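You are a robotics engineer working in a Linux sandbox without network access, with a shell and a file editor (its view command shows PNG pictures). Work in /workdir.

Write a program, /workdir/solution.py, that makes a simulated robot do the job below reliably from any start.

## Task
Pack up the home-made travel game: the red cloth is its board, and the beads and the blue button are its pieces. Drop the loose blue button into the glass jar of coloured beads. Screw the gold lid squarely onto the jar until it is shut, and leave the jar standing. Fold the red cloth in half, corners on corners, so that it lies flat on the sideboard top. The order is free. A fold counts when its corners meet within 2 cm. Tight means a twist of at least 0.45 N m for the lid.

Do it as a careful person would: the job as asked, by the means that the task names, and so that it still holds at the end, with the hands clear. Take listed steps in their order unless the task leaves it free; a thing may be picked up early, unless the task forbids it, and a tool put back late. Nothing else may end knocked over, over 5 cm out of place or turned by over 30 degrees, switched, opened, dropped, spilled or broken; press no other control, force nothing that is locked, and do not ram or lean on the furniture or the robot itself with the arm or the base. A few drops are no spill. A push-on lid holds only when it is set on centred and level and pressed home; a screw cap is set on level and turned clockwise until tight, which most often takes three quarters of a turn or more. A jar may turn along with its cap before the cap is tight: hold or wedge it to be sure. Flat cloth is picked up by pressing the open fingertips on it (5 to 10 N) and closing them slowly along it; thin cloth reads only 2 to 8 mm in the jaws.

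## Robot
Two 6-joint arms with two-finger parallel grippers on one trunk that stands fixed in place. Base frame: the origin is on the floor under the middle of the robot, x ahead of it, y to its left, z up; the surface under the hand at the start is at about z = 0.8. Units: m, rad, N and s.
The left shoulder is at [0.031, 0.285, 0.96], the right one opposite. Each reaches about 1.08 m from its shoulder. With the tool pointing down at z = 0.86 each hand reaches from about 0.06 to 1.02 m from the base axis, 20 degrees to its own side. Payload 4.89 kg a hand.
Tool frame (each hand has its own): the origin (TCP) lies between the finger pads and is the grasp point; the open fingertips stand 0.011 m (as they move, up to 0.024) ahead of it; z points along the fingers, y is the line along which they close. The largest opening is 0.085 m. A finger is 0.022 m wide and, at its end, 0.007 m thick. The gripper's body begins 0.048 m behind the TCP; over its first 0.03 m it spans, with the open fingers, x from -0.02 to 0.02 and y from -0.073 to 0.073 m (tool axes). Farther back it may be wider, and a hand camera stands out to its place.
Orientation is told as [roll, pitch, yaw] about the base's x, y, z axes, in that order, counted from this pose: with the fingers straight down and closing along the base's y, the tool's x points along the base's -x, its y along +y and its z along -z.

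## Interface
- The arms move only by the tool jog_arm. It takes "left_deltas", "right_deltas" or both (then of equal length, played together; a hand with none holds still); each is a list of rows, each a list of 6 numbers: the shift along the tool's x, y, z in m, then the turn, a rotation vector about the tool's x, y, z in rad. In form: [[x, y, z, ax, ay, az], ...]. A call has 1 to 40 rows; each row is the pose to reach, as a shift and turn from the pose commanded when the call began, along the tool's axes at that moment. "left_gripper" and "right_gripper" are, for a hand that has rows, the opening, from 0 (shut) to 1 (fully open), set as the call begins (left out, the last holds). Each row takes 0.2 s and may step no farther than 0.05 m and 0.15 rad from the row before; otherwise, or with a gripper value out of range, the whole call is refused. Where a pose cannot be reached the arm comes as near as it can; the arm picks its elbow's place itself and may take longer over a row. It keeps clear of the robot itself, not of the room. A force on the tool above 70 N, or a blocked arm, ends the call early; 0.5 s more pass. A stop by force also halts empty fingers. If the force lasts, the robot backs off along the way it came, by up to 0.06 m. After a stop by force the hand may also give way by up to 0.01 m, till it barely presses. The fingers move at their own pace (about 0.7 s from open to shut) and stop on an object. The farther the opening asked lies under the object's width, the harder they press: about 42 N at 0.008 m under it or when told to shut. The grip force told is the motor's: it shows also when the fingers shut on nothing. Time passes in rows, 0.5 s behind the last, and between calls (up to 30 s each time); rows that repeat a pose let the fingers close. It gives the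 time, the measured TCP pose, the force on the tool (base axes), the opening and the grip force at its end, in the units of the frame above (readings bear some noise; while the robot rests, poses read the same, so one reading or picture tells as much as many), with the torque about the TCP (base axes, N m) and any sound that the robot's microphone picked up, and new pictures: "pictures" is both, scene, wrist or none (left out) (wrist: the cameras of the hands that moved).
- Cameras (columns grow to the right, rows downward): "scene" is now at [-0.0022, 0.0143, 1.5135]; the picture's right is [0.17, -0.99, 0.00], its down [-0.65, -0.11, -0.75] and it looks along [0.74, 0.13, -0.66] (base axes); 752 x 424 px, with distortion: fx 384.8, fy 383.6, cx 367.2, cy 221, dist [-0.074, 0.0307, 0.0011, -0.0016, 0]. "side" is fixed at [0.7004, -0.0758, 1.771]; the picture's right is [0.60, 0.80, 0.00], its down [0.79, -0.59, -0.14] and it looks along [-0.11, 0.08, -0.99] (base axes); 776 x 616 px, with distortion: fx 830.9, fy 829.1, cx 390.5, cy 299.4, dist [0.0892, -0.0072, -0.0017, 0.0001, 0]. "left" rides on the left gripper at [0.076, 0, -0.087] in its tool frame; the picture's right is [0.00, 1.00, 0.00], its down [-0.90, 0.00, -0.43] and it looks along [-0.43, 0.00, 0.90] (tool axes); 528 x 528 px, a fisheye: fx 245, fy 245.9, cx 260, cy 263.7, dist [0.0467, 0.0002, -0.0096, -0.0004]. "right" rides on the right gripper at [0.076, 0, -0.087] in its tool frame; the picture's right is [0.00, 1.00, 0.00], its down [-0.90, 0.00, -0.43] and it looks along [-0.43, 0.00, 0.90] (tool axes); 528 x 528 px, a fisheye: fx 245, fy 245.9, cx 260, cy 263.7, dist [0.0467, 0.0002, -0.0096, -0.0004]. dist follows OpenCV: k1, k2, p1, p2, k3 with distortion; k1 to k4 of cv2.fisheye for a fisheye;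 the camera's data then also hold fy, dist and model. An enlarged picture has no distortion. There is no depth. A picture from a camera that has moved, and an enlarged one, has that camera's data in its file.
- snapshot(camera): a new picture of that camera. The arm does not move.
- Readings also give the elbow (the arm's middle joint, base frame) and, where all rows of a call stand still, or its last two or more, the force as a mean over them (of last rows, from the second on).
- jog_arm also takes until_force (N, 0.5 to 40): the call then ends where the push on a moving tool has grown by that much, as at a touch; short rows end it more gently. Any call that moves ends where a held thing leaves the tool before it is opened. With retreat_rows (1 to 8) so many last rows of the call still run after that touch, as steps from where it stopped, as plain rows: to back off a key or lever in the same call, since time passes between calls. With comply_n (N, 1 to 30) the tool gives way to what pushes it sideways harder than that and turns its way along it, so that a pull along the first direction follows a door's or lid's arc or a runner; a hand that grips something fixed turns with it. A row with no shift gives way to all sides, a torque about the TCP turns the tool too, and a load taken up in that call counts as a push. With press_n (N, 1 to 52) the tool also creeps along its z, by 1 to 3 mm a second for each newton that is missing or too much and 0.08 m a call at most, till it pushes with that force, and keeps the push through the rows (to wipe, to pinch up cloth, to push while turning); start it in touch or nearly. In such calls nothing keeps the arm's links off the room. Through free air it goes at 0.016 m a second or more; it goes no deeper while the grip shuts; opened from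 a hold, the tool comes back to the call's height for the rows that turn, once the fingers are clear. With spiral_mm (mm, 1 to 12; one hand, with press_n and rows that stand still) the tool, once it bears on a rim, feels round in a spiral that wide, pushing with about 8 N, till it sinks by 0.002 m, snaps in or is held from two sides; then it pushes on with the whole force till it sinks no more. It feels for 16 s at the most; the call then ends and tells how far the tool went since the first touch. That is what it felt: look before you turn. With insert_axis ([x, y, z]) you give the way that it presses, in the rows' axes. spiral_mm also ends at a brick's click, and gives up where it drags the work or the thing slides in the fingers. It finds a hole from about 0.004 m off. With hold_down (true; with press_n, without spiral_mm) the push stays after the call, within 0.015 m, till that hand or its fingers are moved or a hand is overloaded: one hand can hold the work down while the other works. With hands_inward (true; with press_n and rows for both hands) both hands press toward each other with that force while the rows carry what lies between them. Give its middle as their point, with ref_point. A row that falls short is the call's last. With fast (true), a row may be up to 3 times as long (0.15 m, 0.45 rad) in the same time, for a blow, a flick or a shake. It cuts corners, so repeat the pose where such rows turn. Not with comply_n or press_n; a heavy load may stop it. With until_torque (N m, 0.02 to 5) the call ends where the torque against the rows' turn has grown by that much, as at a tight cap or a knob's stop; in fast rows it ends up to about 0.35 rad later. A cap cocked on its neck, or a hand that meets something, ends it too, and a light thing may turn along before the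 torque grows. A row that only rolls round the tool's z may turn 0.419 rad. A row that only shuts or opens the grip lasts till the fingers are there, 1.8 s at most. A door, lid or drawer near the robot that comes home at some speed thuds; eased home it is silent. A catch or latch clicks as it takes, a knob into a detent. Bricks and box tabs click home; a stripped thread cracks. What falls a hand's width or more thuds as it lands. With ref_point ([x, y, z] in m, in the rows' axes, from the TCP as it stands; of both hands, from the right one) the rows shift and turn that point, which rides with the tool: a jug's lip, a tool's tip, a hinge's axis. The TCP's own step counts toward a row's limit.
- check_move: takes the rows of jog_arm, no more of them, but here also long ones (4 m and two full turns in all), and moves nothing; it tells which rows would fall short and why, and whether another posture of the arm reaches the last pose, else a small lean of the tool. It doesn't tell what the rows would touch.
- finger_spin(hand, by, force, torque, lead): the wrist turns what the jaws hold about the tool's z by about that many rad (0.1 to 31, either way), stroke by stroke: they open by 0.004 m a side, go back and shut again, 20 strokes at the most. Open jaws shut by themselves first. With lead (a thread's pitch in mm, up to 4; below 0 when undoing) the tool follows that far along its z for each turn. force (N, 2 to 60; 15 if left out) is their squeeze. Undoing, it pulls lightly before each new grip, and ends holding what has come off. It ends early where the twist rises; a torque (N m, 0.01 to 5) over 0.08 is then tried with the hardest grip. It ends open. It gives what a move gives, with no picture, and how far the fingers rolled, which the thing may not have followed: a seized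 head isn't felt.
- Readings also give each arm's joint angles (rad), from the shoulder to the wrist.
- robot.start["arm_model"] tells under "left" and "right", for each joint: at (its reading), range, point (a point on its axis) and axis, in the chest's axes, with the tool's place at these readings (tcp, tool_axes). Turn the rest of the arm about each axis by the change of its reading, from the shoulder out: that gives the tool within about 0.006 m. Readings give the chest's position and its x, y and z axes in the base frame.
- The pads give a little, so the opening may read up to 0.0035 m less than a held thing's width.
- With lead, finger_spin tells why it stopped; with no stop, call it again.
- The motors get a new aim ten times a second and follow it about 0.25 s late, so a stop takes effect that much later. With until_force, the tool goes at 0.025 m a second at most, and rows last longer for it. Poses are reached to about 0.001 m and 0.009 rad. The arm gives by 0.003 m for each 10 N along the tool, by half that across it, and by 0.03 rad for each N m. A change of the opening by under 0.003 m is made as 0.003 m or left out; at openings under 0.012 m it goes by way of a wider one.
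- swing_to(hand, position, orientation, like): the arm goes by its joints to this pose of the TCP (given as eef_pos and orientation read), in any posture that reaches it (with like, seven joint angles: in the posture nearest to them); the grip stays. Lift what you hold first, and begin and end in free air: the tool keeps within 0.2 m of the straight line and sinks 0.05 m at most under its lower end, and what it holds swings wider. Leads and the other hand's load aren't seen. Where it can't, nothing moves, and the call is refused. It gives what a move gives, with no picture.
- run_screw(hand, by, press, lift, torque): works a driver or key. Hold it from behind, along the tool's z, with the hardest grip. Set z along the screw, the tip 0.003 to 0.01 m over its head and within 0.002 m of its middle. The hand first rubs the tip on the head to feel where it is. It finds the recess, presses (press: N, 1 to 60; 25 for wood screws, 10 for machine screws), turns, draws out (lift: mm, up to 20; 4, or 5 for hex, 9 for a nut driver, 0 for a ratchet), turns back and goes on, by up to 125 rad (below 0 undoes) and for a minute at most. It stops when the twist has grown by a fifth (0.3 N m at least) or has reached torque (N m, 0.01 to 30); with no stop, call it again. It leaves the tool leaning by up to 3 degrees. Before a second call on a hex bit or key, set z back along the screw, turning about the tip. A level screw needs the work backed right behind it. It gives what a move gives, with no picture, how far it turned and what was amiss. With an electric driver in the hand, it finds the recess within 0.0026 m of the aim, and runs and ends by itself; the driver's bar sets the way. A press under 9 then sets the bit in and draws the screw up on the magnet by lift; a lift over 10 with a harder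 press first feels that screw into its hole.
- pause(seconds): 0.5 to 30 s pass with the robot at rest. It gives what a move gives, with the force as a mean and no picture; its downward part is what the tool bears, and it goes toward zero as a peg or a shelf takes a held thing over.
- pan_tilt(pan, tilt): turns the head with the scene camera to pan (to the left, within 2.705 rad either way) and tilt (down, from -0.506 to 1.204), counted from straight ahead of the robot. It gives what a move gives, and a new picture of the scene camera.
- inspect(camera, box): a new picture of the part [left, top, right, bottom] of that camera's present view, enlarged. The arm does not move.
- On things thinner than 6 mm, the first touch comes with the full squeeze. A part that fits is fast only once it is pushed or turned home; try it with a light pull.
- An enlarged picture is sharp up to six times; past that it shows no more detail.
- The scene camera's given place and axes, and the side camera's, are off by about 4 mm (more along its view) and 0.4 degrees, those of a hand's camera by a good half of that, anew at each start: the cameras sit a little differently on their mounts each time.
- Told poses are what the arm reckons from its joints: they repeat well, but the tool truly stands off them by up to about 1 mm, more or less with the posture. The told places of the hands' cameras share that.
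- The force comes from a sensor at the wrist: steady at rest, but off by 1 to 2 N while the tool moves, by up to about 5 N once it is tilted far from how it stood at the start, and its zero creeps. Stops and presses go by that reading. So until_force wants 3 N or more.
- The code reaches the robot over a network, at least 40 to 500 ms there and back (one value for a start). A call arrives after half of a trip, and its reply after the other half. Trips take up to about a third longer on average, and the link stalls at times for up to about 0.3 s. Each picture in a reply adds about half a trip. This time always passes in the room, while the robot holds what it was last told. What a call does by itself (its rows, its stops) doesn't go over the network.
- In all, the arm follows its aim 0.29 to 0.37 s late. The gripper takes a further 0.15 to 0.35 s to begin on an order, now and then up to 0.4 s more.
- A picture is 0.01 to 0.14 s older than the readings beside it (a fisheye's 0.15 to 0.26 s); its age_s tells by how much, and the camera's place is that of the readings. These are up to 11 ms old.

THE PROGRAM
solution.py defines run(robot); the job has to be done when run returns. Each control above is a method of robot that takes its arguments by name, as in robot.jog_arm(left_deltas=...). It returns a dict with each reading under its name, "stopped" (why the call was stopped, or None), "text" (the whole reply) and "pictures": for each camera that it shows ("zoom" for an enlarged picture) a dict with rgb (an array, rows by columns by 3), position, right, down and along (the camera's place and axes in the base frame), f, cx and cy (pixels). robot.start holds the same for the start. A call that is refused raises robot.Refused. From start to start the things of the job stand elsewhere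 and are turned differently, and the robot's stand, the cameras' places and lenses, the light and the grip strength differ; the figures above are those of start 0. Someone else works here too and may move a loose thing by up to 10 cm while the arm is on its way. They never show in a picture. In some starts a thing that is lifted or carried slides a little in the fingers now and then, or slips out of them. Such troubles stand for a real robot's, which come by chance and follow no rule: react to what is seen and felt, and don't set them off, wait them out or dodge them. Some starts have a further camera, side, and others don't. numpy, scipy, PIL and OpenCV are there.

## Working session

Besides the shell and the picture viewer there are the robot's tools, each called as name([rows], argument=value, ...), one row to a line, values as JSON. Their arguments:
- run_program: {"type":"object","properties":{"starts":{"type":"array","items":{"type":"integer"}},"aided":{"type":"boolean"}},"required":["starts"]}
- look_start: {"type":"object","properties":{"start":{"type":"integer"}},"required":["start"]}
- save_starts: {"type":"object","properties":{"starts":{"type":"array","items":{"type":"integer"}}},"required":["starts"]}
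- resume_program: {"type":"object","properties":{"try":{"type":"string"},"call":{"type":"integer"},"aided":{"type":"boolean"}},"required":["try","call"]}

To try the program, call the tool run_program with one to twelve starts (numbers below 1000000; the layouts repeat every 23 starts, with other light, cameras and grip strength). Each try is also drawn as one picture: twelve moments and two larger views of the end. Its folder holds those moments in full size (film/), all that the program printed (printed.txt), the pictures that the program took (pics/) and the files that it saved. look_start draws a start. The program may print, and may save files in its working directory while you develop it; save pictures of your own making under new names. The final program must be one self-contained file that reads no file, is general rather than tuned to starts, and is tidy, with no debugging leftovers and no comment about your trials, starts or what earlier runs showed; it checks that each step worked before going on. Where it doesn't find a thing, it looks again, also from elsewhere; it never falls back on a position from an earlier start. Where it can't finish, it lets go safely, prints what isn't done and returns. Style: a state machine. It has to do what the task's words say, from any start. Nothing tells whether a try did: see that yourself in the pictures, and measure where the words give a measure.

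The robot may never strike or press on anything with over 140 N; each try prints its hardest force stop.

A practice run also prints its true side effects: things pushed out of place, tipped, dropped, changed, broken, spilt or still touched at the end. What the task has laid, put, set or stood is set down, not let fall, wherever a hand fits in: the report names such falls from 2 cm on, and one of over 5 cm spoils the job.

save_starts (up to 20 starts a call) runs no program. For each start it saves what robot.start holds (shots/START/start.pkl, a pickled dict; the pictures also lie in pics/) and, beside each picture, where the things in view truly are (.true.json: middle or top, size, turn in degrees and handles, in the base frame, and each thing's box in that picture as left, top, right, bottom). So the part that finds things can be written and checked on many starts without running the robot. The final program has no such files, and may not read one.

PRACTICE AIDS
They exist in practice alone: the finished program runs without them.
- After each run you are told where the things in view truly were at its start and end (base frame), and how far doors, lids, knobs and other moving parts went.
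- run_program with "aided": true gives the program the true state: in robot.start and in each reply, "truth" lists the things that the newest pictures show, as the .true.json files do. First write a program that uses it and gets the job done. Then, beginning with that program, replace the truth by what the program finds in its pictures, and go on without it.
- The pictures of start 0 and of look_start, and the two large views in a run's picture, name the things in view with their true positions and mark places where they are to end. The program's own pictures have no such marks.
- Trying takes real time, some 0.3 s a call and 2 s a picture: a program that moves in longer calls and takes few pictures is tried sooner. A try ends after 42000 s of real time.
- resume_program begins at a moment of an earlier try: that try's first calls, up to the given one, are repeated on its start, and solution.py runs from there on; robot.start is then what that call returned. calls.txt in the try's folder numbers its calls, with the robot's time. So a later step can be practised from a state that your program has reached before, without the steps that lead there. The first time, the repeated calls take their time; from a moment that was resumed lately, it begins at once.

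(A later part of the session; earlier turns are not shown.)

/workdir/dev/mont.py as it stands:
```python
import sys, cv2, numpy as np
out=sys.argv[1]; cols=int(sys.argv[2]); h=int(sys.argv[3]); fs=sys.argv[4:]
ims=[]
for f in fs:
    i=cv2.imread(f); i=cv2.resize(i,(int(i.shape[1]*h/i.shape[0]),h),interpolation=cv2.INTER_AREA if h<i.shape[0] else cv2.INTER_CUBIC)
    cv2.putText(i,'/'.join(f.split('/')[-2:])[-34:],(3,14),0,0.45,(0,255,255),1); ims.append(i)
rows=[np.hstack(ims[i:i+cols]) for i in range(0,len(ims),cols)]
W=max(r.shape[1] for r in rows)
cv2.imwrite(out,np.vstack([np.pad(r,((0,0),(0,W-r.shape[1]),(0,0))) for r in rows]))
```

run_program(starts=[2,3,4,5,7,8,9,11,15,16,17,18], aided=true)

```text
start 2: the program ran to its end; ended at 10 s after 8 calls; force stops 0; side effects: none; picture: runs/012_start2/film.png
truly, at the start (base frame, m): button middle [0.667, -0.219, 0.802], turned 22.0 degrees; bead jar middle [0.841, -0.058, 0.854], turned 164.0 degrees; red patch middle [0.62, -0.07, 0.8], its own corners [[0.489, -0.146, 0.8], [0.739, -0.164, 0.8], [0.751, 0.006, 0.8], [0.501, 0.023, 0.8]], 100% lying open; sideboard top top [0.67, 0.1, 0.8], turned -90.0 degrees; press dial middle [0.461, 0.24, 0.85], turned to 0.0 degrees (shut 0.0, open 270.0); press power key middle [0.468, 0.305, 0.832], slid to -0.0 (shut 0.0, open 0.002); press platen middle [0.637, 0.52, 1.048], turned to 55.0 degrees (shut 0.0, open 55.0); heart pattern middle [0.535, -0.43, 0.8], its own corners [[0.425, -0.285, 0.8], [0.435, -0.582, 0.8], [0.645, -0.575, 0.8], [0.635, -0.278, 0.8]], 100% lying open; heat press middle [0.623, 0.435, 0.867], turned -90.0 degrees
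truly, at the end (base frame, m): button middle [0.667, -0.219, 0.802], turned 22.0 degrees; bead jar middle [0.841, -0.058, 0.854], turned 164.0 degrees; red patch middle [0.62, -0.07, 0.8], its own corners [[0.489, -0.146, 0.8], [0.739, -0.164, 0.8], [0.751, 0.006, 0.8], [0.501, 0.023, 0.8]], 100% lying open; sideboard top top [0.67, 0.1, 0.8], turned -90.0 degrees; pen pot middle [0.86, -0.23, 0.849], turned -90.0 degrees; small buttons drawer middle [0.851, -0.409, 0.885], slid to 0.0 (shut 0.0, open 0.09); lid middle [0.82, 0.08, 0.807], turned -90.0 degrees; heat press plug middle [0.938, 0.23, 0.9], turned -90.0 degrees; pot lid middle [0.824, -0.397, 0.83], turned -90.0 degrees; thread spool middle [0.82, -0.491, 0.892], turned -90.0 degrees; heat press cord middle [0.808, 0.253, 0.813]; small stones drawer middle [0.851, -0.409, 0.822], slid to 0.0 (shut 0.0, open 0.09); trimmings box middle [0.855, -0.46, 0.864], turned -90.0 degrees; small thread drawer middle [0.851, -0.511, 0.885], slid to 0.0 (shut 0.0, open 0.09); small spares drawer middle [0.851, -0.511, 0.822], slid to 0.0 (shut 0.0, open 0.09); heart pattern middle [0.535, -0.43, 0.8], its own corners [[0.425, -0.285, 0.8], [0.435, -0.582, 0.8], [0.645, -0.575, 0.8], [0.635, -0.278, 0.8]], 100% lying open
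truly, parts that move: press dial turns from 0 (shut) to 270 (open) degrees: 0 at the start, 0 to 0 on the way, 0 at the end; press power key slides from 0 (shut) to 2 (open) mm: -0 at the start, -0 to -0 on the way, -0 at the end; press platen turns from 0 (shut) to 55 (open) degrees: 55 at the start, 55 to 55 on the way, 55 at the end; small buttons drawer slides from 0 (shut) to 90 (open) mm: 0 at the start, 0 to 0 on the way, 0 at the end; small stones drawer slides from 0 (shut) to 90 (open) mm: 0 at the start, 0 to 0 on the way, 0 at the end; small thread drawer slides from 0 (shut) to 90 (open) mm: 0 at the start, 0 to 0 on the way, 0 at the end; small spares drawer slides from 0 (shut) to 90 (open) mm: 0 at the start, 0 to 0 on the way, 0 at the end

start 3: the program ran to its end; ended at 11 s after 8 calls; force stops 0; side effects: none; picture: runs/012_start3/film.png
truly, at the start (base frame, m): button middle [0.875, -0.053, 0.802], turned 31.0 degrees; bead jar middle [0.789, -0.01, 0.854], turned -28.0 degrees; red patch middle [0.62, 0.03, 0.8], its own corners [[0.489, -0.046, 0.8], [0.739, -0.064, 0.8], [0.751, 0.106, 0.8], [0.501, 0.123, 0.8]], 100% lying open; sideboard top top [0.67, 0.2, 0.8], turned -90.0 degrees; press platen middle [0.637, 0.62, 1.048], turned to 55.0 degrees (shut 0.0, open 55.0); press dial middle [0.461, 0.34, 0.85], turned to 0.0 degrees (shut 0.0, open 270.0); press power key middle [0.468, 0.405, 0.832], slid to -0.0 (shut 0.0, open 0.002); heart pattern middle [0.535, -0.33, 0.8], its own corners [[0.425, -0.185, 0.8], [0.435, -0.482, 0.8], [0.645, -0.475, 0.8], [0.635, -0.178, 0.8]], 100% lying open; heat press middle [0.623, 0.535, 0.867], turned -90.0 degrees
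truly, at the end (base frame, m): button middle [0.875, -0.053, 0.802], turned 31.0 degrees; bead jar middle [0.789, -0.01, 0.854], turned -28.0 degrees; red patch middle [0.62, 0.03, 0.8], its own corners [[0.489, -0.046, 0.8], [0.739, -0.064, 0.8], [0.751, 0.106, 0.8], [0.501, 0.123, 0.8]], 100% lying open; sideboard top top [0.67, 0.2, 0.8], turned -90.0 degrees; button middle [0.822, -0.289, 0.872], turned -90.0 degrees; pen pot middle [0.86, -0.13, 0.849], turned -90.0 degrees; small buttons drawer middle [0.851, -0.309, 0.885], slid to 0.0 (shut 0.0, open 0.09); lid middle [0.82, 0.18, 0.807], turned -90.0 degrees; heat press plug middle [0.938, 0.33, 0.9], turned -90.0 degrees; pot lid middle [0.824, -0.297, 0.83], turned -90.0 degrees; thread spool middle [0.82, -0.391, 0.892], turned -90.0 degrees; heat press cord middle [0.808, 0.353, 0.813]; small stones drawer middle [0.851, -0.309, 0.822], slid to 0.0 (shut 0.0, open 0.09); trimmings box middle [0.855, -0.36, 0.864], turned -90.0 degrees; small thread drawer middle [0.851, -0.411, 0.885], slid to 0.0 (shut 0.0, open 0.09); small spares drawer middle [0.851, -0.411, 0.822], slid to 0.0 (shut 0.0, open 0.09)
truly, parts that move: press platen turns from 0 (shut) to 55 (open) degrees: 55 at the start, 55 to 55 on the way, 55 at the end; press dial turns from 0 (shut) to 270 (open) degrees: 0 at the start, 0 to 0 on the way, 0 at the end; press power key slides from 0 (shut) to 2 (open) mm: -0 at the start, -0 to -0 on the way, -0 at the end; small buttons drawer slides from 0 (shut) to 90 (open) mm: 0 at the start, 0 to 0 on the way, 0 at the end; small stones drawer slides from 0 (shut) to 90 (open) mm: 0 at the start, 0 to 0 on the way, 0 at the end; small thread drawer slides from 0 (shut) to 90 (open) mm: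 0 at the start, 0 to 0 on the way, 0 at the end; small spares drawer slides from 0 (shut) to 90 (open) mm: 0 at the start, 0 to 0 on the way, 0 at the end

start 4: the program ran to its end; ended at 11 s after 8 calls; force stops 0; side effects: none; picture: runs/012_start4/film.png
truly, at the start (base frame, m): button middle [0.78, -0.158, 0.802], turned 133.0 degrees; bead jar middle [0.837, 0.034, 0.854], turned 29.0 degrees; red patch middle [0.62, -0.02, 0.8], its own corners [[0.489, -0.096, 0.8], [0.739, -0.114, 0.8], [0.751, 0.056, 0.8], [0.501, 0.074, 0.8]], 100% lying open; sideboard top top [0.67, 0.15, 0.8], turned -90.0 degrees; press dial middle [0.461, 0.29, 0.85], turned to 0.0 degrees (shut 0.0, open 270.0); press power key middle [0.468, 0.355, 0.832], slid to -0.0 (shut 0.0, open 0.002); press platen middle [0.637, 0.57, 1.048], turned to 55.0 degrees (shut 0.0, open 55.0)
truly, at the end (base frame, m): button middle [0.78, -0.158, 0.802], turned 133.0 degrees; bead jar middle [0.837, 0.034, 0.854], turned 29.0 degrees; red patch middle [0.62, -0.02, 0.8], its own corners [[0.489, -0.096, 0.8], [0.739, -0.114, 0.8], [0.751, 0.056, 0.8], [0.501, 0.074, 0.8]], 100% lying open; sideboard top top [0.67, 0.15, 0.8], turned -90.0 degrees; pen pot middle [0.86, -0.18, 0.849], turned -90.0 degrees; small buttons drawer middle [0.851, -0.359, 0.885], slid to 0.0 (shut 0.0, open 0.09); lid middle [0.82, 0.13, 0.807], turned -90.0 degrees; heat press plug middle [0.938, 0.28, 0.9], turned -90.0 degrees; pot lid middle [0.824, -0.347, 0.83], turned -90.0 degrees; thread spool middle [0.82, -0.441, 0.892], turned -90.0 degrees; heat press cord middle [0.808, 0.303, 0.813]; small stones drawer middle [0.851, -0.359, 0.822], slid to 0.0 (shut 0.0,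 open 0.09); trimmings box middle [0.855, -0.41, 0.864], turned -90.0 degrees; small thread drawer middle [0.851, -0.461, 0.885], slid to 0.0 (shut 0.0, open 0.09); small spares drawer middle [0.851, -0.461, 0.822], slid to 0.0 (shut 0.0, open 0.09); press dial middle [0.461, 0.29, 0.85], turned to 0.0 degrees (shut 0.0, open 270.0)
truly, parts that move: press dial turns from 0 (shut) to 270 (open) degrees: 0 at the start, 0 to 0 on the way, 0 at the end; press power key slides from 0 (shut) to 2 (open) mm: -0 at the start, -0 to -0 on the way, -0 at the end; press platen turns from 0 (shut) to 55 (open) degrees: 55 at the start, 55 to 55 on the way, 55 at the end; small buttons drawer slides from 0 (shut) to 90 (open) mm: 0 at the start, 0 to 0 on the way, 0 at the end; small stones drawer slides from 0 (shut) to 90 (open) mm: 0 at the start, 0 to 0 on the way, 0 at the end; small thread drawer slides from 0 (shut) to 90 (open) mm: 0 at the start, 0 to 0 on the way, 0 at the end; small spares drawer slides from 0 (shut) to 90 (open) mm: 0 at the start, 0 to 0 on the way, 0 at the end

start 5: the program ran to its end; ended at 13 s after 8 calls; force stops 0; side effects: none; picture: runs/012_start5/film.png
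truly, at the start (base frame, m): button middle [0.83, -0.186, 0.802], turned 92.0 degrees; bead jar middle [1.002, 0.183, 0.854], turned -95.0 degrees; red patch middle [0.72, -0.02, 0.8], its own corners [[0.589, -0.096, 0.8], [0.839, -0.114, 0.8], [0.851, 0.056, 0.8], [0.601, 0.074, 0.8]], 100% lying open; sideboard top top [0.77, 0.15, 0.8], turned -90.0 degrees; press dial middle [0.561, 0.29, 0.85], turned to 0.0 degrees (shut 0.0, open 270.0); press power key middle [0.568, 0.355, 0.832], slid to -0.0 (shut 0.0, open 0.002); heart pattern middle [0.635, -0.38, 0.8], its own corners [[0.525, -0.235, 0.8], [0.535, -0.532, 0.8], [0.745, -0.525, 0.8], [0.735, -0.228, 0.8]], 100% lying open; press platen middle [0.737, 0.57, 1.048], turned to 55.0 degrees (shut 0.0, open 55.0); heat press middle [0.722, 0.485, 0.867], turned -90.0 degrees
truly, at the end (base frame, m): button middle [0.83, -0.186, 0.802], turned 92.0 degrees; bead jar middle [1.002, 0.183, 0.854], turned -95.0 degrees; red patch middle [0.72, -0.02, 0.8], its own corners [[0.589, -0.096, 0.8], [0.839, -0.114, 0.8], [0.851, 0.056, 0.8], [0.601, 0.074, 0.8]], 100% lying open; sideboard top top [0.77, 0.15, 0.8], turned -90.0 degrees; pen pot middle [0.96, -0.18, 0.849], turned -90.0 degrees; small buttons drawer middle [0.951, -0.359, 0.885], slid to 0.0 (shut 0.0, open 0.09); lid middle [0.92, 0.13, 0.807], turned -90.0 degrees; heat press plug middle [1.038, 0.28, 0.9], turned -90.0 degrees; thread spool middle [0.92, -0.441, 0.892], turned -90.0 degrees; heat press cord middle [0.908, 0.303, 0.813]; small stones drawer middle [0.951, -0.359, 0.822], slid to 0.0 (shut 0.0, open 0.09); trimmings box middle [0.955, -0.41, 0.864], turned -90.0 degrees; small thread drawer middle [0.951, -0.461, 0.885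], slid to 0.0 (shut 0.0, open 0.09); small spares drawer middle [0.951, -0.461, 0.822], slid to 0.0 (shut 0.0, open 0.09); heart pattern middle [0.635, -0.38, 0.8], its own corners [[0.525, -0.235, 0.8], [0.535, -0.532, 0.8], [0.745, -0.525, 0.8], [0.735, -0.228, 0.8]], 100% lying open; press dial middle [0.561, 0.29, 0.85], turned to 0.0 degrees (shut 0.0, open 270.0)
truly, parts that move: press dial turns from 0 (shut) to 270 (open) degrees: 0 at the start, 0 to 0 on the way, 0 at the end; press power key slides from 0 (shut) to 2 (open) mm: -0 at the start, -0 to -0 on the way, -0 at the end; press platen turns from 0 (shut) to 55 (open) degrees: 55 at the start, 55 to 55 on the way, 55 at the end; small buttons drawer slides from 0 (shut) to 90 (open) mm: 0 at the start, 0 to 0 on the way, 0 at the end; small stones drawer slides from 0 (shut) to 90 (open) mm: 0 at the start, 0 to 0 on the way, 0 at the end; small thread drawer slides from 0 (shut) to 90 (open) mm: 0 at the start, 0 to 0 on the way, 0 at the end; small spares drawer slides from 0 (shut) to 90 (open) mm: 0 at the start, 0 to 0 on the way, 0 at the end

start 7: the program ran to its end; ended at 13 s after 8 calls; force stops 0; side effects: none; picture: runs/012_start7/film.png
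truly, at the start (base frame, m): button middle [0.498, -0.149, 0.802], turned -51.0 degrees; bead jar middle [0.813, 0.068, 0.854], turned -14.0 degrees; red patch middle [0.62, 0.03, 0.8], its own corners [[0.489, -0.046, 0.8], [0.739, -0.064, 0.8], [0.751, 0.106, 0.8], [0.501, 0.123, 0.8]], 100% lying open; sideboard top top [0.67, 0.2, 0.8], turned -90.0 degrees; press platen middle [0.637, 0.62, 1.048], turned to 55.0 degrees (shut 0.0, open 55.0); heart pattern middle [0.535, -0.33, 0.8], its own corners [[0.425, -0.185, 0.8], [0.435, -0.482, 0.8], [0.645, -0.475, 0.8], [0.635, -0.178, 0.8]], 100% lying open; press dial middle [0.461, 0.34, 0.85], turned to 0.0 degrees (shut 0.0, open 270.0); press power key middle [0.468, 0.405, 0.832], slid to -0.0 (shut 0.0, open 0.002); heat press middle [0.623, 0.535, 0.867], turned -90.0 degrees; thread spool middle [0.82, -0.391, 0.892], turned -90.0 degrees; small buttons drawer middle [0.851, -0.309, 0.885], slid to 0.0 (shut 0.0, open 0.09)
truly, at the end (base frame, m): button middle [0.498, -0.149, 0.802], turned -51.0 degrees; bead jar middle [0.813, 0.068, 0.854], turned -14.0 degrees; red patch middle [0.62, 0.03, 0.8], its own corners [[0.489, -0.046, 0.8], [0.739, -0.064, 0.8], [0.751, 0.106, 0.8], [0.501, 0.123, 0.8]], 100% lying open; sideboard top top [0.67, 0.2, 0.8], turned -90.0 degrees; pen pot middle [0.86, -0.13, 0.849], turned -90.0 degrees; small buttons drawer middle [0.851, -0.309, 0.885], slid to 0.0 (shut 0.0, open 0.09); lid middle [0.82, 0.18, 0.807], turned -90.0 degrees; heat press plug middle [0.938, 0.33, 0.9], turned -90.0 degrees; thread spool middle [0.82, -0.391, 0.892], turned -90.0 degrees; heat press cord middle [0.808, 0.353, 0.813]; small stones drawer middle [0.851, -0.309, 0.822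], slid to 0.0 (shut 0.0, open 0.09); trimmings box middle [0.855, -0.36, 0.864], turned -90.0 degrees; small thread drawer middle [0.851, -0.411, 0.885], slid to 0.0 (shut 0.0, open 0.09); small spares drawer middle [0.851, -0.411, 0.822], slid to 0.0 (shut 0.0, open 0.09); press dial middle [0.461, 0.34, 0.85], turned to 0.0 degrees (shut 0.0, open 270.0); heart pattern middle [0.535, -0.33, 0.8], its own corners [[0.425, -0.185, 0.8], [0.435, -0.482, 0.8], [0.645, -0.475, 0.8], [0.635, -0.178, 0.8]], 100% lying open
truly, parts that move: press platen turns from 0 (shut) to 55 (open) degrees: 55 at the start, 55 to 55 on the way, 55 at the end; press dial turns from 0 (shut) to 270 (open) degrees: 0 at the start, 0 to 0 on the way, 0 at the end; press power key slides from 0 (shut) to 2 (open) mm: -0 at the start, -0 to -0 on the way, -0 at the end; small buttons drawer slides from 0 (shut) to 90 (open) mm: 0 at the start, 0 to 0 on the way, 0 at the end; small stones drawer slides from 0 (shut) to 90 (open) mm: 0 at the start, 0 to 0 on the way, 0 at the end; small thread drawer slides from 0 (shut) to 90 (open) mm: 0 at the start, 0 to 0 on the way, 0 at the end; small spares drawer slides from 0 (shut) to 90 (open) mm: 0 at the start, 0 to 0 on the way, 0 at the end

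start 8: the program ran to its end; ended at 17 s after 8 calls; force stops 0; side effects: none; picture: runs/012_start8/film.png
truly, at the start (base frame, m): button middle [0.909, -0.126, 0.802], turned 104.0 degrees; bead jar middle [0.805, -0.06, 0.854], turned 49.0 degrees; red patch middle [0.62, -0.07, 0.8], its own corners [[0.489, -0.146, 0.8], [0.739, -0.164, 0.8], [0.751, 0.006, 0.8], [0.501, 0.023, 0.8]], 100% lying open; sideboard top top [0.67, 0.1, 0.8], turned -90.0 degrees; press dial middle [0.461, 0.24, 0.85], turned to 0.0 degrees (shut 0.0, open 270.0); heart pattern middle [0.535, -0.43, 0.8], its own corners [[0.425, -0.285, 0.8], [0.435, -0.582, 0.8], [0.645, -0.575, 0.8], [0.635, -0.278, 0.8]], 100% lying open; press power key middle [0.468, 0.305, 0.832], slid to -0.0 (shut 0.0, open 0.002); small buttons drawer middle [0.851, -0.409, 0.885], slid to 0.0 (shut 0.0, open 0.09); thread spool middle [0.82, -0.491, 0.892], turned -90.0 degrees; pot lid middle [0.824, -0.397, 0.83], turned -90.0 degrees; press platen middle [0.637, 0.52, 1.048], turned to 55.0 degrees (shut 0.0, open 55.0); small thread drawer middle [0.851, -0.511, 0.885], slid to 0.0 (shut 0.0, open 0.09); trimmings box middle [0.855, -0.46, 0.864], turned -90.0 degrees; pen pot middle [0.86, -0.23, 0.849], turned -90.0 degrees; heat press middle [0.623, 0.435, 0.867], turned -90.0 degrees; small stones drawer middle [0.851, -0.409, 0.822], slid to 0.0 (shut 0.0, open 0.09)
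truly, at the end (base frame, m): button middle [0.909, -0.126, 0.802], turned 104.0 degrees; bead jar middle [0.805, -0.06, 0.854], turned 49.0 degrees; red patch middle [0.62, -0.07, 0.8], its own corners [[0.489, -0.146, 0.8], [0.739, -0.164, 0.8], [0.751, 0.006, 0.8], [0.501, 0.023, 0.8]], 100% lying open; sideboard top top [0.67, 0.1, 0.8], turned -90.0 degrees; pen pot middle [0.86, -0.23, 0.849], turned -90.0 degrees; small buttons drawer middle [0.851, -0.409, 0.885], slid to 0.0 (shut 0.0, open 0.09); lid middle [0.82, 0.08, 0.807], turned -90.0 degrees; heat press plug middle [0.938, 0.23, 0.9], turned -90.0 degrees; pot lid middle [0.824, -0.397, 0.83], turned -90.0 degrees; thread spool middle [0.82, -0.491, 0.892], turned -90.0 degrees; heat press cord middle [0.808, 0.253, 0.813]; small stones drawer middle [0.851, -0.409, 0.822], slid to 0.0 (shut 0.0, open 0.09); trimmings box middle [0.855, -0.46, 0.864], turned -90.0 degrees; small thread drawer middle [0.851, -0.511, 0.885], slid to 0.0 (shut 0.0, open 0.09); small spares drawer middle [0.851, -0.511, 0.822], slid to 0.0 (shut 0.0, open 0.09); heart pattern middle [0.535, -0.43, 0.8], its own corners [[0.425, -0.285, 0.8], [0.435, -0.582, 0.8], [0.645, -0.575, 0.8], [0.635, -0.278, 0.8]], 100% lying open
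truly, parts that move: press dial turns from 0 (shut) to 270 (open) degrees: 0 at the start, 0 to 0 on the way, 0 at the end; press power key slides from 0 (shut) to 2 (open) mm: -0 at the start, -0 to -0 on the way, -0 at the end; small buttons drawer slides from 0 (shut) to 90 (open) mm: 0 at the start, 0 to 0 on the way, 0 at the end; press platen turns from 0 (shut) to 55 (open) degrees: 55 at the start, 55 to 55 on the way, 55 at the end; small thread drawer slides from 0 (shut) to 90 (open) mm: 0 at the start, 0 to 0 on the way, 0 at the end; small stones drawer slides from 0 (shut) to 90 (open) mm: 0 at the start, 0 to 0 on the way, 0 at the end; small spares drawer slides from 0 (shut) to 90 (open) mm: 0 at the start, 0 to 0 on the way, 0 at the end

start 9: the program ran to its end; ended at 13 s after 8 calls; force stops 0; side effects: none; picture: runs/012_start9/film.png
truly, at the start (base frame, m): button middle [0.771, -0.371, 0.802], turned 89.0 degrees; bead jar middle [0.811, 0.031, 0.854], turned 75.0 degrees; red patch middle [0.671, -0.02, 0.8], its own corners [[0.54, -0.096, 0.8], [0.79, -0.114, 0.8], [0.802, 0.056, 0.8], [0.552, 0.074, 0.8]], 100% lying open; sideboard top top [0.72, 0.15, 0.8], turned -90.0 degrees; press dial middle [0.511, 0.29, 0.85], turned to 0.0 degrees (shut 0.0, open 270.0); press power key middle [0.518, 0.355, 0.832], slid to -0.0 (shut 0.0, open 0.002); press platen middle [0.687, 0.57, 1.048], turned to 55.0 degrees (shut 0.0, open 55.0)
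truly, at the end (base frame, m): button middle [0.771, -0.371, 0.802], turned 89.0 degrees; bead jar middle [0.811, 0.031, 0.854], turned 75.0 degrees; red patch middle [0.671, -0.02, 0.8], its own corners [[0.54, -0.096, 0.8], [0.79, -0.114, 0.8], [0.802, 0.056, 0.8], [0.552, 0.074, 0.8]], 100% lying open; sideboard top top [0.72, 0.15, 0.8], turned -90.0 degrees; pen pot middle [0.91, -0.18, 0.849], turned -90.0 degrees; small buttons drawer middle [0.901, -0.359, 0.885], slid to 0.0 (shut 0.0, open 0.09); lid middle [0.87, 0.13, 0.807], turned -90.0 degrees; heat press plug middle [0.988, 0.28, 0.9], turned -90.0 degrees; thread spool middle [0.87, -0.441, 0.892], turned -90.0 degrees; heat press cord middle [0.858, 0.303, 0.813]; small stones drawer middle [0.901, -0.359, 0.822], slid to 0.0 (shut 0.0, open 0.09); trimmings box middle [0.905, -0.41, 0.864], turned -90.0 degrees; small thread drawer middle [0.901, -0.461, 0.885], slid to 0.0 (shut 0.0, open 0.09); small spares drawer middle [0.901, -0.461, 0.822], slid to 0.0 (shut 0.0, open 0.09); heart pattern middle [0.585, -0.38, 0.8], its own corners [[0.475, -0.235, 0.8], [0.485, -0.532, 0.8], [0.695, -0.525, 0.8], [0.685, -0.228, 0.8]], 100% lying open; press dial middle [0.511, 0.29, 0.85], turned to 0.0 degrees (shut 0.0, open 270.0)
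truly, parts that move: press dial turns from 0 (shut) to 270 (open) degrees: 0 at the start, 0 to 0 on the way, 0 at the end; press power key slides from 0 (shut) to 2 (open) mm: -0 at the start, -0 to -0 on the way, -0 at the end; press platen turns from 0 (shut) to 55 (open) degrees: 55 at the start, 55 to 55 on the way, 55 at the end; small buttons drawer slides from 0 (shut) to 90 (open) mm: 0 at the start, 0 to 0 on the way, 0 at the end; small stones drawer slides from 0 (shut) to 90 (open) mm: 0 at the start, 0 to 0 on the way, 0 at the end; small thread drawer slides from 0 (shut) to 90 (open) mm: 0 at the start, 0 to 0 on the way, 0 at the end; small spares drawer slides from 0 (shut) to 90 (open) mm: 0 at the start, 0 to 0 on the way, 0 at the end

start 11: the program ran to its end; ended at 17 s after 8 calls; force stops 0; side effects: none; picture: runs/012_start11/film.png
truly, at the start (base frame, m): button middle [0.525, -0.204, 0.802], turned -48.0 degrees; bead jar middle [0.781, -0.219, 0.854], turned 68.0 degrees; red patch middle [0.67, -0.02, 0.8], its own corners [[0.539, -0.096, 0.8], [0.789, -0.114, 0.8], [0.801, 0.056, 0.8], [0.551, 0.073, 0.8]], 100% lying open; sideboard top top [0.72, 0.15, 0.8], turned -90.0 degrees; press dial middle [0.511, 0.29, 0.85], turned to 0.0 degrees (shut 0.0, open 270.0); press power key middle [0.518, 0.355, 0.832], slid to -0.0 (shut 0.0, open 0.002); heart pattern middle [0.585, -0.38, 0.8], its own corners [[0.475, -0.235, 0.8], [0.485, -0.532, 0.8], [0.695, -0.525, 0.8], [0.685, -0.228, 0.8]], 100% lying open
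truly, at the end (base frame, m): button middle [0.525, -0.204, 0.802], turned -48.0 degrees; bead jar middle [0.781, -0.219, 0.854], turned 68.0 degrees; red patch middle [0.67, -0.02, 0.8], its own corners [[0.539, -0.096, 0.8], [0.789, -0.114, 0.8], [0.801, 0.056, 0.8], [0.551, 0.073, 0.8]], 100% lying open; sideboard top top [0.72, 0.15, 0.8], turned -90.0 degrees; button middle [0.872, -0.339, 0.872], turned -90.0 degrees; pen pot middle [0.91, -0.18, 0.849], turned -90.0 degrees; small buttons drawer middle [0.901, -0.359, 0.885], slid to 0.0 (shut 0.0, open 0.09); lid middle [0.87, 0.13, 0.807], turned -90.0 degrees; heat press plug middle [0.988, 0.28, 0.9], turned -90.0 degrees; pot lid middle [0.874, -0.347, 0.83], turned -90.0 degrees; thread spool middle [0.87, -0.441, 0.892], turned -90.0 degrees; heat press cord middle [0.858, 0.303, 0.813]; small stones drawer middle [0.901, -0.359, 0.822], slid to 0.0 (shut 0.0, open 0.09); trimmings box middle [0.905, -0.41, 0.864], turned -90.0 degrees; small thread drawer middle [0.901, -0.461, 0.885], slid to 0.0 (shut 0.0, open 0.09); small spares drawer middle [0.901, -0.461, 0.822], slid to 0.0 (shut 0.0, open 0.09)
truly, parts that move: press dial turns from 0 (shut) to 270 (open) degrees: 0 at the start, 0 to 0 on the way, 0 at the end; press power key slides from 0 (shut) to 2 (open) mm: -0 at the start, -0 to -0 on the way, -0 at the end; small buttons drawer slides from 0 (shut) to 90 (open) mm: 0 at the start, 0 to 0 on the way, 0 at the end; small stones drawer slides from 0 (shut) to 90 (open) mm: 0 at the start, 0 to 0 on the way, 0 at the end; small thread drawer slides from 0 (shut) to 90 (open) mm: 0 at the start, 0 to 0 on the way, 0 at the end; small spares drawer slides from 0 (shut) to 90 (open)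 mm: 0 at the start, 0 to 0 on the way, 0 at the end

start 15: the program ran to its end; ended at 15 s after 8 calls; force stops 0; side effects: none; picture: runs/012_start15/film.png
truly, at the start (base frame, m): button middle [0.796, -0.355, 0.802], turned 4.0 degrees; bead jar middle [0.839, 0.018, 0.854], turned 32.0 degrees; red patch middle [0.67, -0.02, 0.8], its own corners [[0.539, -0.096, 0.8], [0.789, -0.114, 0.8], [0.801, 0.056, 0.8], [0.551, 0.074, 0.8]], 100% lying open; sideboard top top [0.72, 0.15, 0.8], turned -90.0 degrees; press dial middle [0.511, 0.29, 0.85], turned to 0.0 degrees (shut 0.0, open 270.0); press power key middle [0.518, 0.355, 0.832], slid to -0.0 (shut 0.0, open 0.002); press platen middle [0.687, 0.57, 1.048], turned to 55.0 degrees (shut 0.0, open 55.0); heat press middle [0.672, 0.485, 0.867], turned -90.0 degrees; heat press cord middle [0.858, 0.303, 0.813]
truly, at the end (base frame, m): button middle [0.796, -0.355, 0.802], turned 4.0 degrees; bead jar middle [0.839, 0.018, 0.854], turned 32.0 degrees; red patch middle [0.67, -0.02, 0.8], its own corners [[0.539, -0.096, 0.8], [0.789, -0.114, 0.8], [0.801, 0.056, 0.8], [0.551, 0.074, 0.8]], 100% lying open; sideboard top top [0.72, 0.15, 0.8], turned -90.0 degrees; pen pot middle [0.91, -0.18, 0.849], turned -90.0 degrees; small buttons drawer middle [0.901, -0.359, 0.885], slid to 0.0 (shut 0.0, open 0.09); lid middle [0.87, 0.13, 0.807], turned -90.0 degrees; heat press plug middle [0.988, 0.28, 0.9], turned -90.0 degrees; pot lid middle [0.874, -0.347, 0.83], turned -90.0 degrees; thread spool middle [0.87, -0.441, 0.892], turned -90.0 degrees; heat press cord middle [0.858, 0.303, 0.813]; small stones drawer middle [0.901, -0.359, 0.822], slid to 0.0 (shut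 0.0, open 0.09); trimmings box middle [0.905, -0.41, 0.864], turned -90.0 degrees; small thread drawer middle [0.901, -0.461, 0.885], slid to 0.0 (shut 0.0, open 0.09); small spares drawer middle [0.901, -0.461, 0.822], slid to 0.0 (shut 0.0, open 0.09); heart pattern middle [0.585, -0.38, 0.8], its own corners [[0.475, -0.235, 0.8], [0.485, -0.532, 0.8], [0.695, -0.525, 0.8], [0.685, -0.228, 0.8]], 100% lying open
truly, parts that move: press dial turns from 0 (shut) to 270 (open) degrees: 0 at the start, 0 to 0 on the way, 0 at the end; press power key slides from 0 (shut) to 2 (open) mm: -0 at the start, -0 to -0 on the way, -0 at the end; press platen turns from 0 (shut) to 55 (open) degrees: 55 at the start, 55 to 55 on the way, 55 at the end; small buttons drawer slides from 0 (shut) to 90 (open) mm: 0 at the start, 0 to 0 on the way, 0 at the end; small stones drawer slides from 0 (shut) to 90 (open) mm: 0 at the start, 0 to 0 on the way, 0 at the end; small thread drawer slides from 0 (shut) to 90 (open) mm: 0 at the start, 0 to 0 on the way, 0 at the end; small spares drawer slides from 0 (shut) to 90 (open) mm: 0 at the start, 0 to 0 on the way, 0 at the end

start 16: the program ran to its end; ended at 13 s after 8 calls; force stops 0; side effects: none; picture: runs/012_start16/film.png
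truly, at the start (base frame, m): button middle [0.747, -0.439, 0.802], turned -28.0 degrees; bead jar middle [0.812, 0.015, 0.854], turned -168.0 degrees; red patch middle [0.67, -0.02, 0.8], its own corners [[0.54, -0.096, 0.8], [0.789, -0.114, 0.8], [0.801, 0.056, 0.8], [0.551, 0.073, 0.8]], 100% lying open; sideboard top top [0.72, 0.15, 0.8], turned -90.0 degrees; press dial middle [0.511, 0.29, 0.85], turned to 0.0 degrees (shut 0.0, open 270.0); press power key middle [0.518, 0.355, 0.832], slid to -0.0 (shut 0.0, open 0.002); press platen middle [0.687, 0.57, 1.048], turned to 55.0 degrees (shut 0.0, open 55.0); heat press middle [0.673, 0.485, 0.867], turned -90.0 degrees; heart pattern middle [0.585, -0.38, 0.8], its own corners [[0.475, -0.235, 0.8], [0.485, -0.532, 0.8], [0.695, -0.525, 0.8], [0.685, -0.228, 0.8]], 100% lying open; heat press cord middle [0.858, 0.303, 0.813]; lid middle [0.87, 0.13, 0.807], turned -90.0 degrees; thread spool middle [0.87, -0.441, 0.892], turned -90.0 degrees; heat press plug middle [0.988, 0.28, 0.9], turned -90.0 degrees; small buttons drawer middle [0.901, -0.359, 0.885], slid to 0.0 (shut 0.0, open 0.09)
truly, at the end (base frame, m): button middle [0.747, -0.439, 0.802], turned -28.0 degrees; bead jar middle [0.812, 0.015, 0.854], turned -168.0 degrees; red patch middle [0.67, -0.02, 0.8], its own corners [[0.54, -0.096, 0.8], [0.789, -0.114, 0.8], [0.801, 0.056, 0.8], [0.551, 0.073, 0.8]], 100% lying open; sideboard top top [0.72, 0.15, 0.8], turned -90.0 degrees; pen pot middle [0.91, -0.18, 0.849], turned -90.0 degrees; small buttons drawer middle [0.901, -0.359, 0.885], slid to 0.0 (shut 0.0, open 0.09); lid middle [0.87, 0.13, 0.807], turned -90.0 degrees; heat press plug middle [0.988, 0.28, 0.9], turned -90.0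 degrees; thread spool middle [0.87, -0.441, 0.892], turned -90.0 degrees; heat press cord middle [0.858, 0.303, 0.813]; small stones drawer middle [0.901, -0.359, 0.822], slid to 0.0 (shut 0.0, open 0.09); trimmings box middle [0.905, -0.41, 0.864], turned -90.0 degrees; small thread drawer middle [0.901, -0.461, 0.885], slid to 0.0 (shut 0.0, open 0.09); small spares drawer middle [0.901, -0.461, 0.822], slid to 0.0 (shut 0.0, open 0.09); heart pattern middle [0.585, -0.38, 0.8], its own corners [[0.475, -0.235, 0.8], [0.485, -0.532, 0.8], [0.695, -0.525, 0.8], [0.685, -0.228, 0.8]], 100% lying open; press dial middle [0.511, 0.29, 0.85], turned to 0.0 degrees (shut 0.0, open 270.0)
truly, parts that move: press dial turns from 0 (shut) to 270 (open) degrees: 0 at the start, 0 to 0 on the way, 0 at the end; press power key slides from 0 (shut) to 2 (open) mm: -0 at the start, -0 to -0 on the way, -0 at the end; press platen turns from 0 (shut) to 55 (open) degrees: 55 at the start, 55 to 55 on the way, 55 at the end; small buttons drawer slides from 0 (shut) to 90 (open) mm: 0 at the start, 0 to 0 on the way, 0 at the end; small stones drawer slides from 0 (shut) to 90 (open) mm: 0 at the start, 0 to 0 on the way, 0 at the end; small thread drawer slides from 0 (shut) to 90 (open) mm: 0 at the start, 0 to 0 on the way, 0 at the end; small spares drawer slides from 0 (shut) to 90 (open) mm: 0 at the start, 0 to 0 on the way, 0 at the end

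start 17: the program ran to its end; ended at 11 s after 8 calls; force stops 0; side effects: none; picture: runs/012_start17/film.png
truly, at the start (base frame, m): button middle [0.868, -0.268, 0.802], turned 147.0 degrees; bead jar middle [0.805, -0.052, 0.854], turned -174.0 degrees; red patch middle [0.62, -0.02, 0.8], its own corners [[0.489, -0.096, 0.8], [0.739, -0.114, 0.8], [0.751, 0.056, 0.8], [0.501, 0.074, 0.8]], 100% lying open; sideboard top top [0.67, 0.15, 0.8], turned -90.0 degrees; press dial middle [0.461, 0.29, 0.85], turned to 0.0 degrees (shut 0.0, open 270.0); heart pattern middle [0.535, -0.38, 0.8], its own corners [[0.425, -0.235, 0.8], [0.435, -0.532, 0.8], [0.645, -0.525, 0.8], [0.635, -0.228, 0.8]], 100% lying open; press power key middle [0.468, 0.355, 0.832], slid to -0.0 (shut 0.0, open 0.002); press platen middle [0.637, 0.57, 1.048], turned to 55.0 degrees (shut 0.0, open 55.0); small buttons drawer middle [0.851, -0.359, 0.885], slid to 0.0 (shut 0.0, open 0.09); pen pot middle [0.86, -0.18, 0.849], turned -90.0 degrees
truly, at the end (base frame, m): button middle [0.868, -0.268, 0.802], turned 147.0 degrees; bead jar middle [0.805, -0.052, 0.854], turned -174.0 degrees; red patch middle [0.62, -0.02, 0.8], its own corners [[0.489, -0.096, 0.8], [0.739, -0.114, 0.8], [0.751, 0.056, 0.8], [0.501, 0.074, 0.8]], 100% lying open; sideboard top top [0.67, 0.15, 0.8], turned -90.0 degrees; button middle [0.822, -0.339, 0.872], turned -90.0 degrees; pen pot middle [0.86, -0.18, 0.849], turned -90.0 degrees; small buttons drawer middle [0.851, -0.359, 0.885], slid to 0.0 (shut 0.0, open 0.09); lid middle [0.82, 0.13, 0.807], turned -90.0 degrees; heat press plug middle [0.938, 0.28, 0.9], turned -90.0 degrees; pot lid middle [0.824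, -0.347, 0.83], turned -90.0 degrees; thread spool middle [0.82, -0.441, 0.892], turned -90.0 degrees; heat press cord middle [0.808, 0.303, 0.813]; small stones drawer middle [0.851, -0.359, 0.822], slid to 0.0 (shut 0.0, open 0.09); trimmings box middle [0.855, -0.41, 0.864], turned -90.0 degrees; small thread drawer middle [0.851, -0.461, 0.885], slid to 0.0 (shut 0.0, open 0.09); small spares drawer middle [0.851, -0.461, 0.822], slid to 0.0 (shut 0.0, open 0.09)
truly, parts that move: press dial turns from 0 (shut) to 270 (open) degrees: 0 at the start, 0 to 0 on the way, 0 at the end; press power key slides from 0 (shut) to 2 (open) mm: -0 at the start, -0 to -0 on the way, -0 at the end; press platen turns from 0 (shut) to 55 (open) degrees: 55 at the start, 55 to 55 on the way, 55 at the end; small buttons drawer slides from 0 (shut) to 90 (open) mm: 0 at the start, 0 to 0 on the way, 0 at the end; small stones drawer slides from 0 (shut) to 90 (open) mm: 0 at the start, 0 to 0 on the way, 0 at the end; small thread drawer slides from 0 (shut) to 90 (open) mm: 0 at the start, 0 to 0 on the way, 0 at the end; small spares drawer slides from 0 (shut) to 90 (open) mm: 0 at the start, 0 to 0 on the way, 0 at the end

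start 18: the program ran to its end; ended at 10 s after 8 calls; force stops 0; side effects: none; picture: runs/012_start18/film.png
truly, at the start (base frame, m): button middle [0.74, -0.27, 0.802], turned 52.0 degrees; bead jar middle [0.729, 0.161, 0.854], turned -77.0 degrees; red patch middle [0.62, -0.02, 0.8], its own corners [[0.489, -0.096, 0.8], [0.739, -0.114, 0.8], [0.751, 0.056, 0.8], [0.501, 0.074, 0.8]], 100% lying open; sideboard top top [0.67, 0.15, 0.8], turned -90.0 degrees; press dial middle [0.461, 0.29, 0.85], turned to 0.0 degrees (shut 0.0, open 270.0); press power key middle [0.468, 0.355, 0.832], slid to -0.0 (shut 0.0, open 0.002); press platen middle [0.637, 0.57, 1.048], turned to 55.0 degrees (shut 0.0, open 55.0); heat press middle [0.622, 0.485, 0.867], turned -90.0 degrees; heart pattern middle [0.535, -0.38, 0.8], its own corners [[0.425, -0.235, 0.8], [0.435, -0.532, 0.8], [0.645, -0.525, 0.8], [0.635, -0.228, 0.8]], 100% lying open; small buttons drawer middle [0.851, -0.359, 0.885], slid to 0.0 (shut 0.0, open 0.09); pen pot middle [0.86, -0.18, 0.849], turned -90.0 degrees
truly, at the end (base frame, m): button middle [0.74, -0.27, 0.802], turned 52.0 degrees; bead jar middle [0.729, 0.161, 0.854], turned -77.0 degrees; red patch middle [0.62, -0.02, 0.8], its own corners [[0.489, -0.096, 0.8], [0.739, -0.114, 0.8], [0.751, 0.056, 0.8], [0.501, 0.074, 0.8]], 100% lying open; sideboard top top [0.67, 0.15, 0.8], turned -90.0 degrees; pen pot middle [0.86, -0.18, 0.849], turned -90.0 degrees; small buttons drawer middle [0.851, -0.359, 0.885], slid to 0.0 (shut 0.0, open 0.09); lid middle [0.82, 0.13, 0.807], turned -90.0 degrees; heat press plug middle [0.938, 0.28, 0.9], turned -90.0 degrees; pot lid middle [0.824, -0.347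, 0.83], turned -90.0 degrees; thread spool middle [0.82, -0.441, 0.892], turned -90.0 degrees; heat press cord middle [0.808, 0.303, 0.813]; small stones drawer middle [0.851, -0.359, 0.822], slid to 0.0 (shut 0.0, open 0.09); trimmings box middle [0.855, -0.41, 0.864], turned -90.0 degrees; small thread drawer middle [0.851, -0.461, 0.885], slid to 0.0 (shut 0.0, open 0.09); small spares drawer middle [0.851, -0.461, 0.822], slid to 0.0 (shut 0.0, open 0.09); heart pattern middle [0.535, -0.38, 0.8], its own corners [[0.425, -0.235, 0.8], [0.435, -0.532, 0.8], [0.645, -0.525, 0.8], [0.635, -0.228, 0.8]], 100% lying open
truly, parts that move: press dial turns from 0 (shut) to 270 (open) degrees: 0 at the start, 0 to 0 on the way, 0 at the end; press power key slides from 0 (shut) to 2 (open) mm: -0 at the start, -0 to -0 on the way, -0 at the end; press platen turns from 0 (shut) to 55 (open) degrees: 55 at the start, 55 to 55 on the way, 55 at the end; small buttons drawer slides from 0 (shut) to 90 (open) mm: 0 at the start, 0 to 0 on the way, 0 at the end; small stones drawer slides from 0 (shut) to 90 (open) mm: 0 at the start, 0 to 0 on the way, 0 at the end; small thread drawer slides from 0 (shut) to 90 (open) mm: 0 at the start, 0 to 0 on the way, 0 at the end; small spares drawer slides from 0 (shut) to 90 (open) mm: 0 at the start, 0 to 0 on the way, 0 at the end
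```

```bash
cd /workdir; grep -h stop= runs/012*/log.txt | grep -v "stop=None" | head; grep -h "^      " runs/012*/log.txt | sort | uniq -c | head; python dev/mont.py dev/m.png 6 265 $(for s in 2 3 4 5 7 8 9 11 15 16 17 18; do echo runs/012_start$s/pics/004_left.png runs/012_start$s/pics/006_right.png; done)
```

```text
[ WARN:0@0.019] global loadsave.cpp:275 findDecoder imread_('runs/012_start2/pics/006_right.png'): can't open/read file: check file path/integrity
Traceback (most recent call last):
  File "/workdir/dev/mont.py", line 5, in <module>
    i=cv2.imread(f); i=cv2.resize(i,(int(i.shape[1]*h/i.shape[0]),h),interpolation=cv2.INTER_AREA if h<i.shape[0] else cv2.INTER_CUBIC)
                                         ^^^^^^^
AttributeError: 'NoneType' object has no attribute 'shape'
```

View /workdir/dev/m.png

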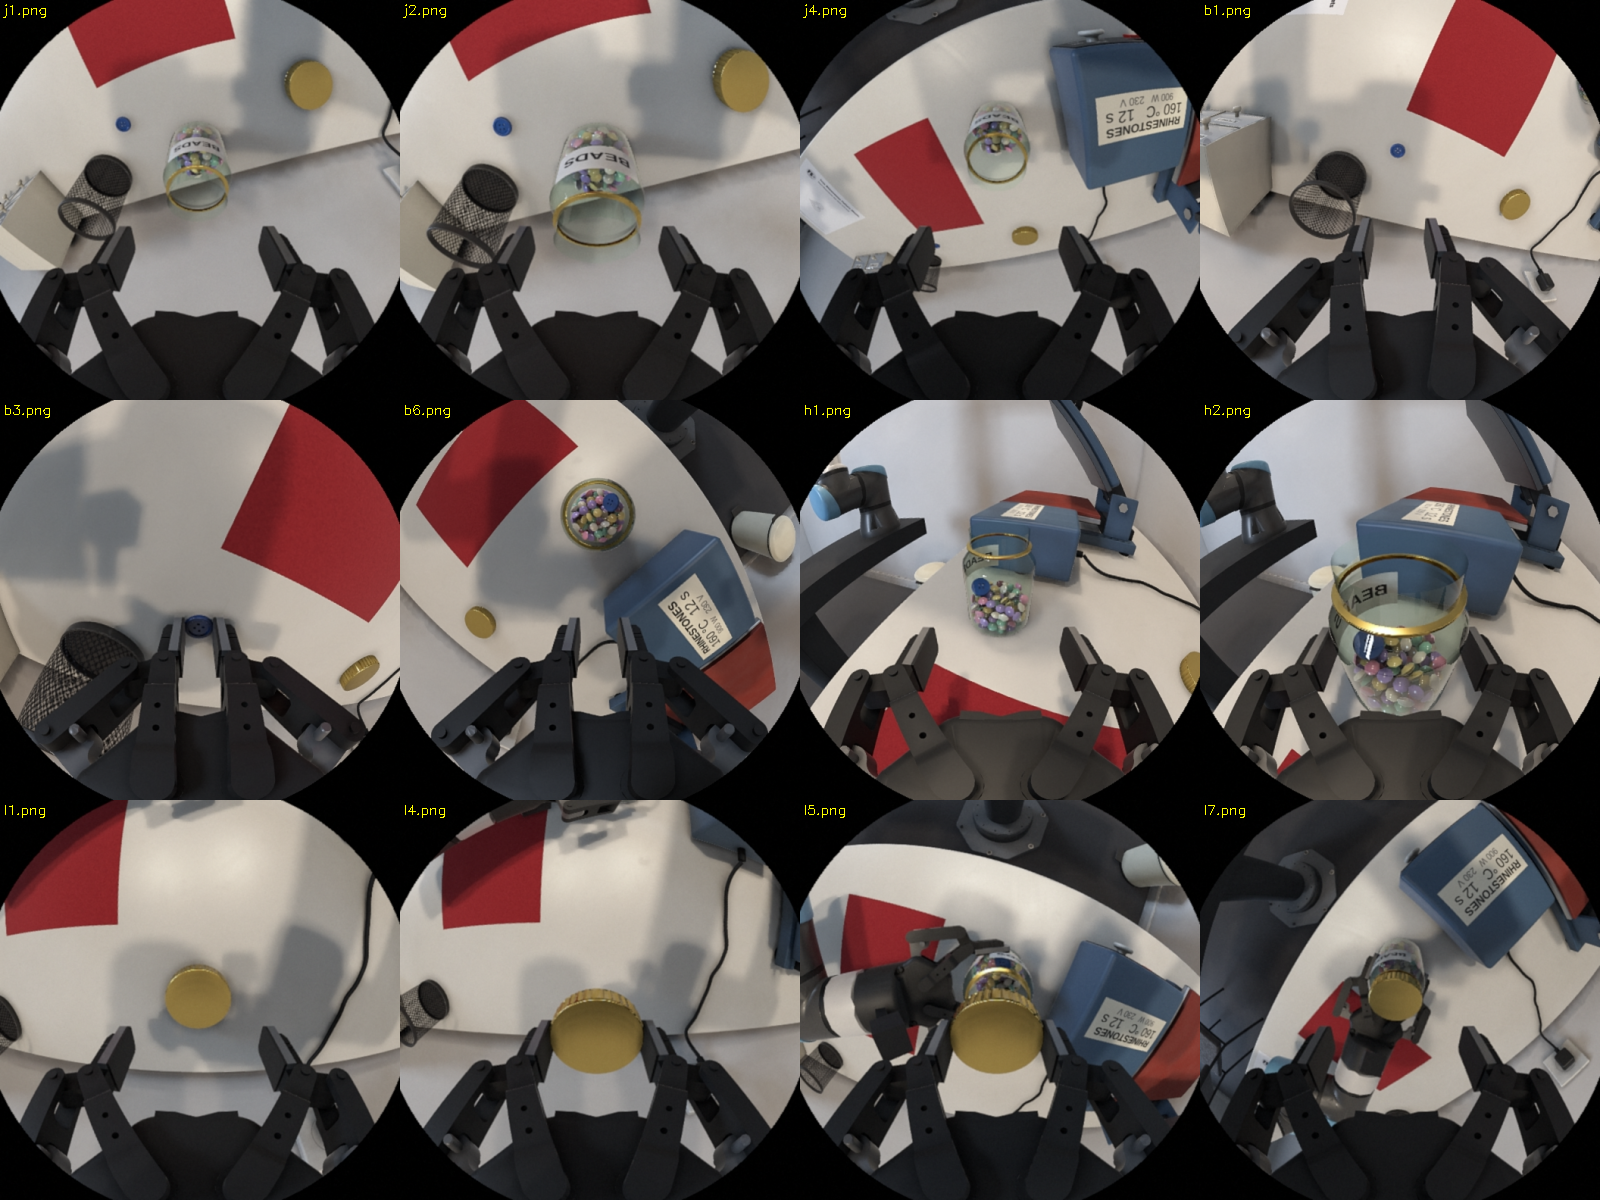

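```bash
cd /workdir; ls runs/012_start2/pics | tr '\n' ' '; python dev/mont.py dev/m.png 6 265 $(for s in 2 3 4 5 7 8 9 11 15 16 17 18; do echo runs/012_start$s/pics/001_left.png runs/012_start$s/pics/003_right.png; done) && echo ok
```

```text
000_left.json 000_left.png 000_right.json 000_right.png 000_scene.json 000_scene.png 000_side.json 000_side.png 002_left.json 002_left.png 002_right.json 002_right.png 004_left.json 004_left.png 004_right.json 004_right.png 007_left.json 007_left.png 007_right.json 007_right.png 009_left.json 009_left.png 009_right.json 009_right.png [ WARN:0@0.006] global loadsave.cpp:275 findDecoder imread_('runs/012_start2/pics/001_left.png'): can't open/read file: check file path/integrity
Traceback (most recent call last):
  File "/workdir/dev/mont.py", line 5, in <module>
    i=cv2.imread(f); i=cv2.resize(i,(int(i.shape[1]*h/i.shape[0]),h),interpolation=cv2.INTER_AREA if h<i.shape[0] else cv2.INTER_CUBIC)
                                         ^^^^^^^
AttributeError: 'NoneType' object has no attribute 'shape'
```

```bash
cd /workdir; python dev/mont.py dev/m.png 6 265 $(for s in 2 3 4 5 7 8 9 11 15 16 17 18; do ls runs/012_start$s/pics/*left.png | sed -n 2p; ls runs/012_start$s/pics/*right.png | sed -n 4p; done) && echo ok
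```

```text
ok
```

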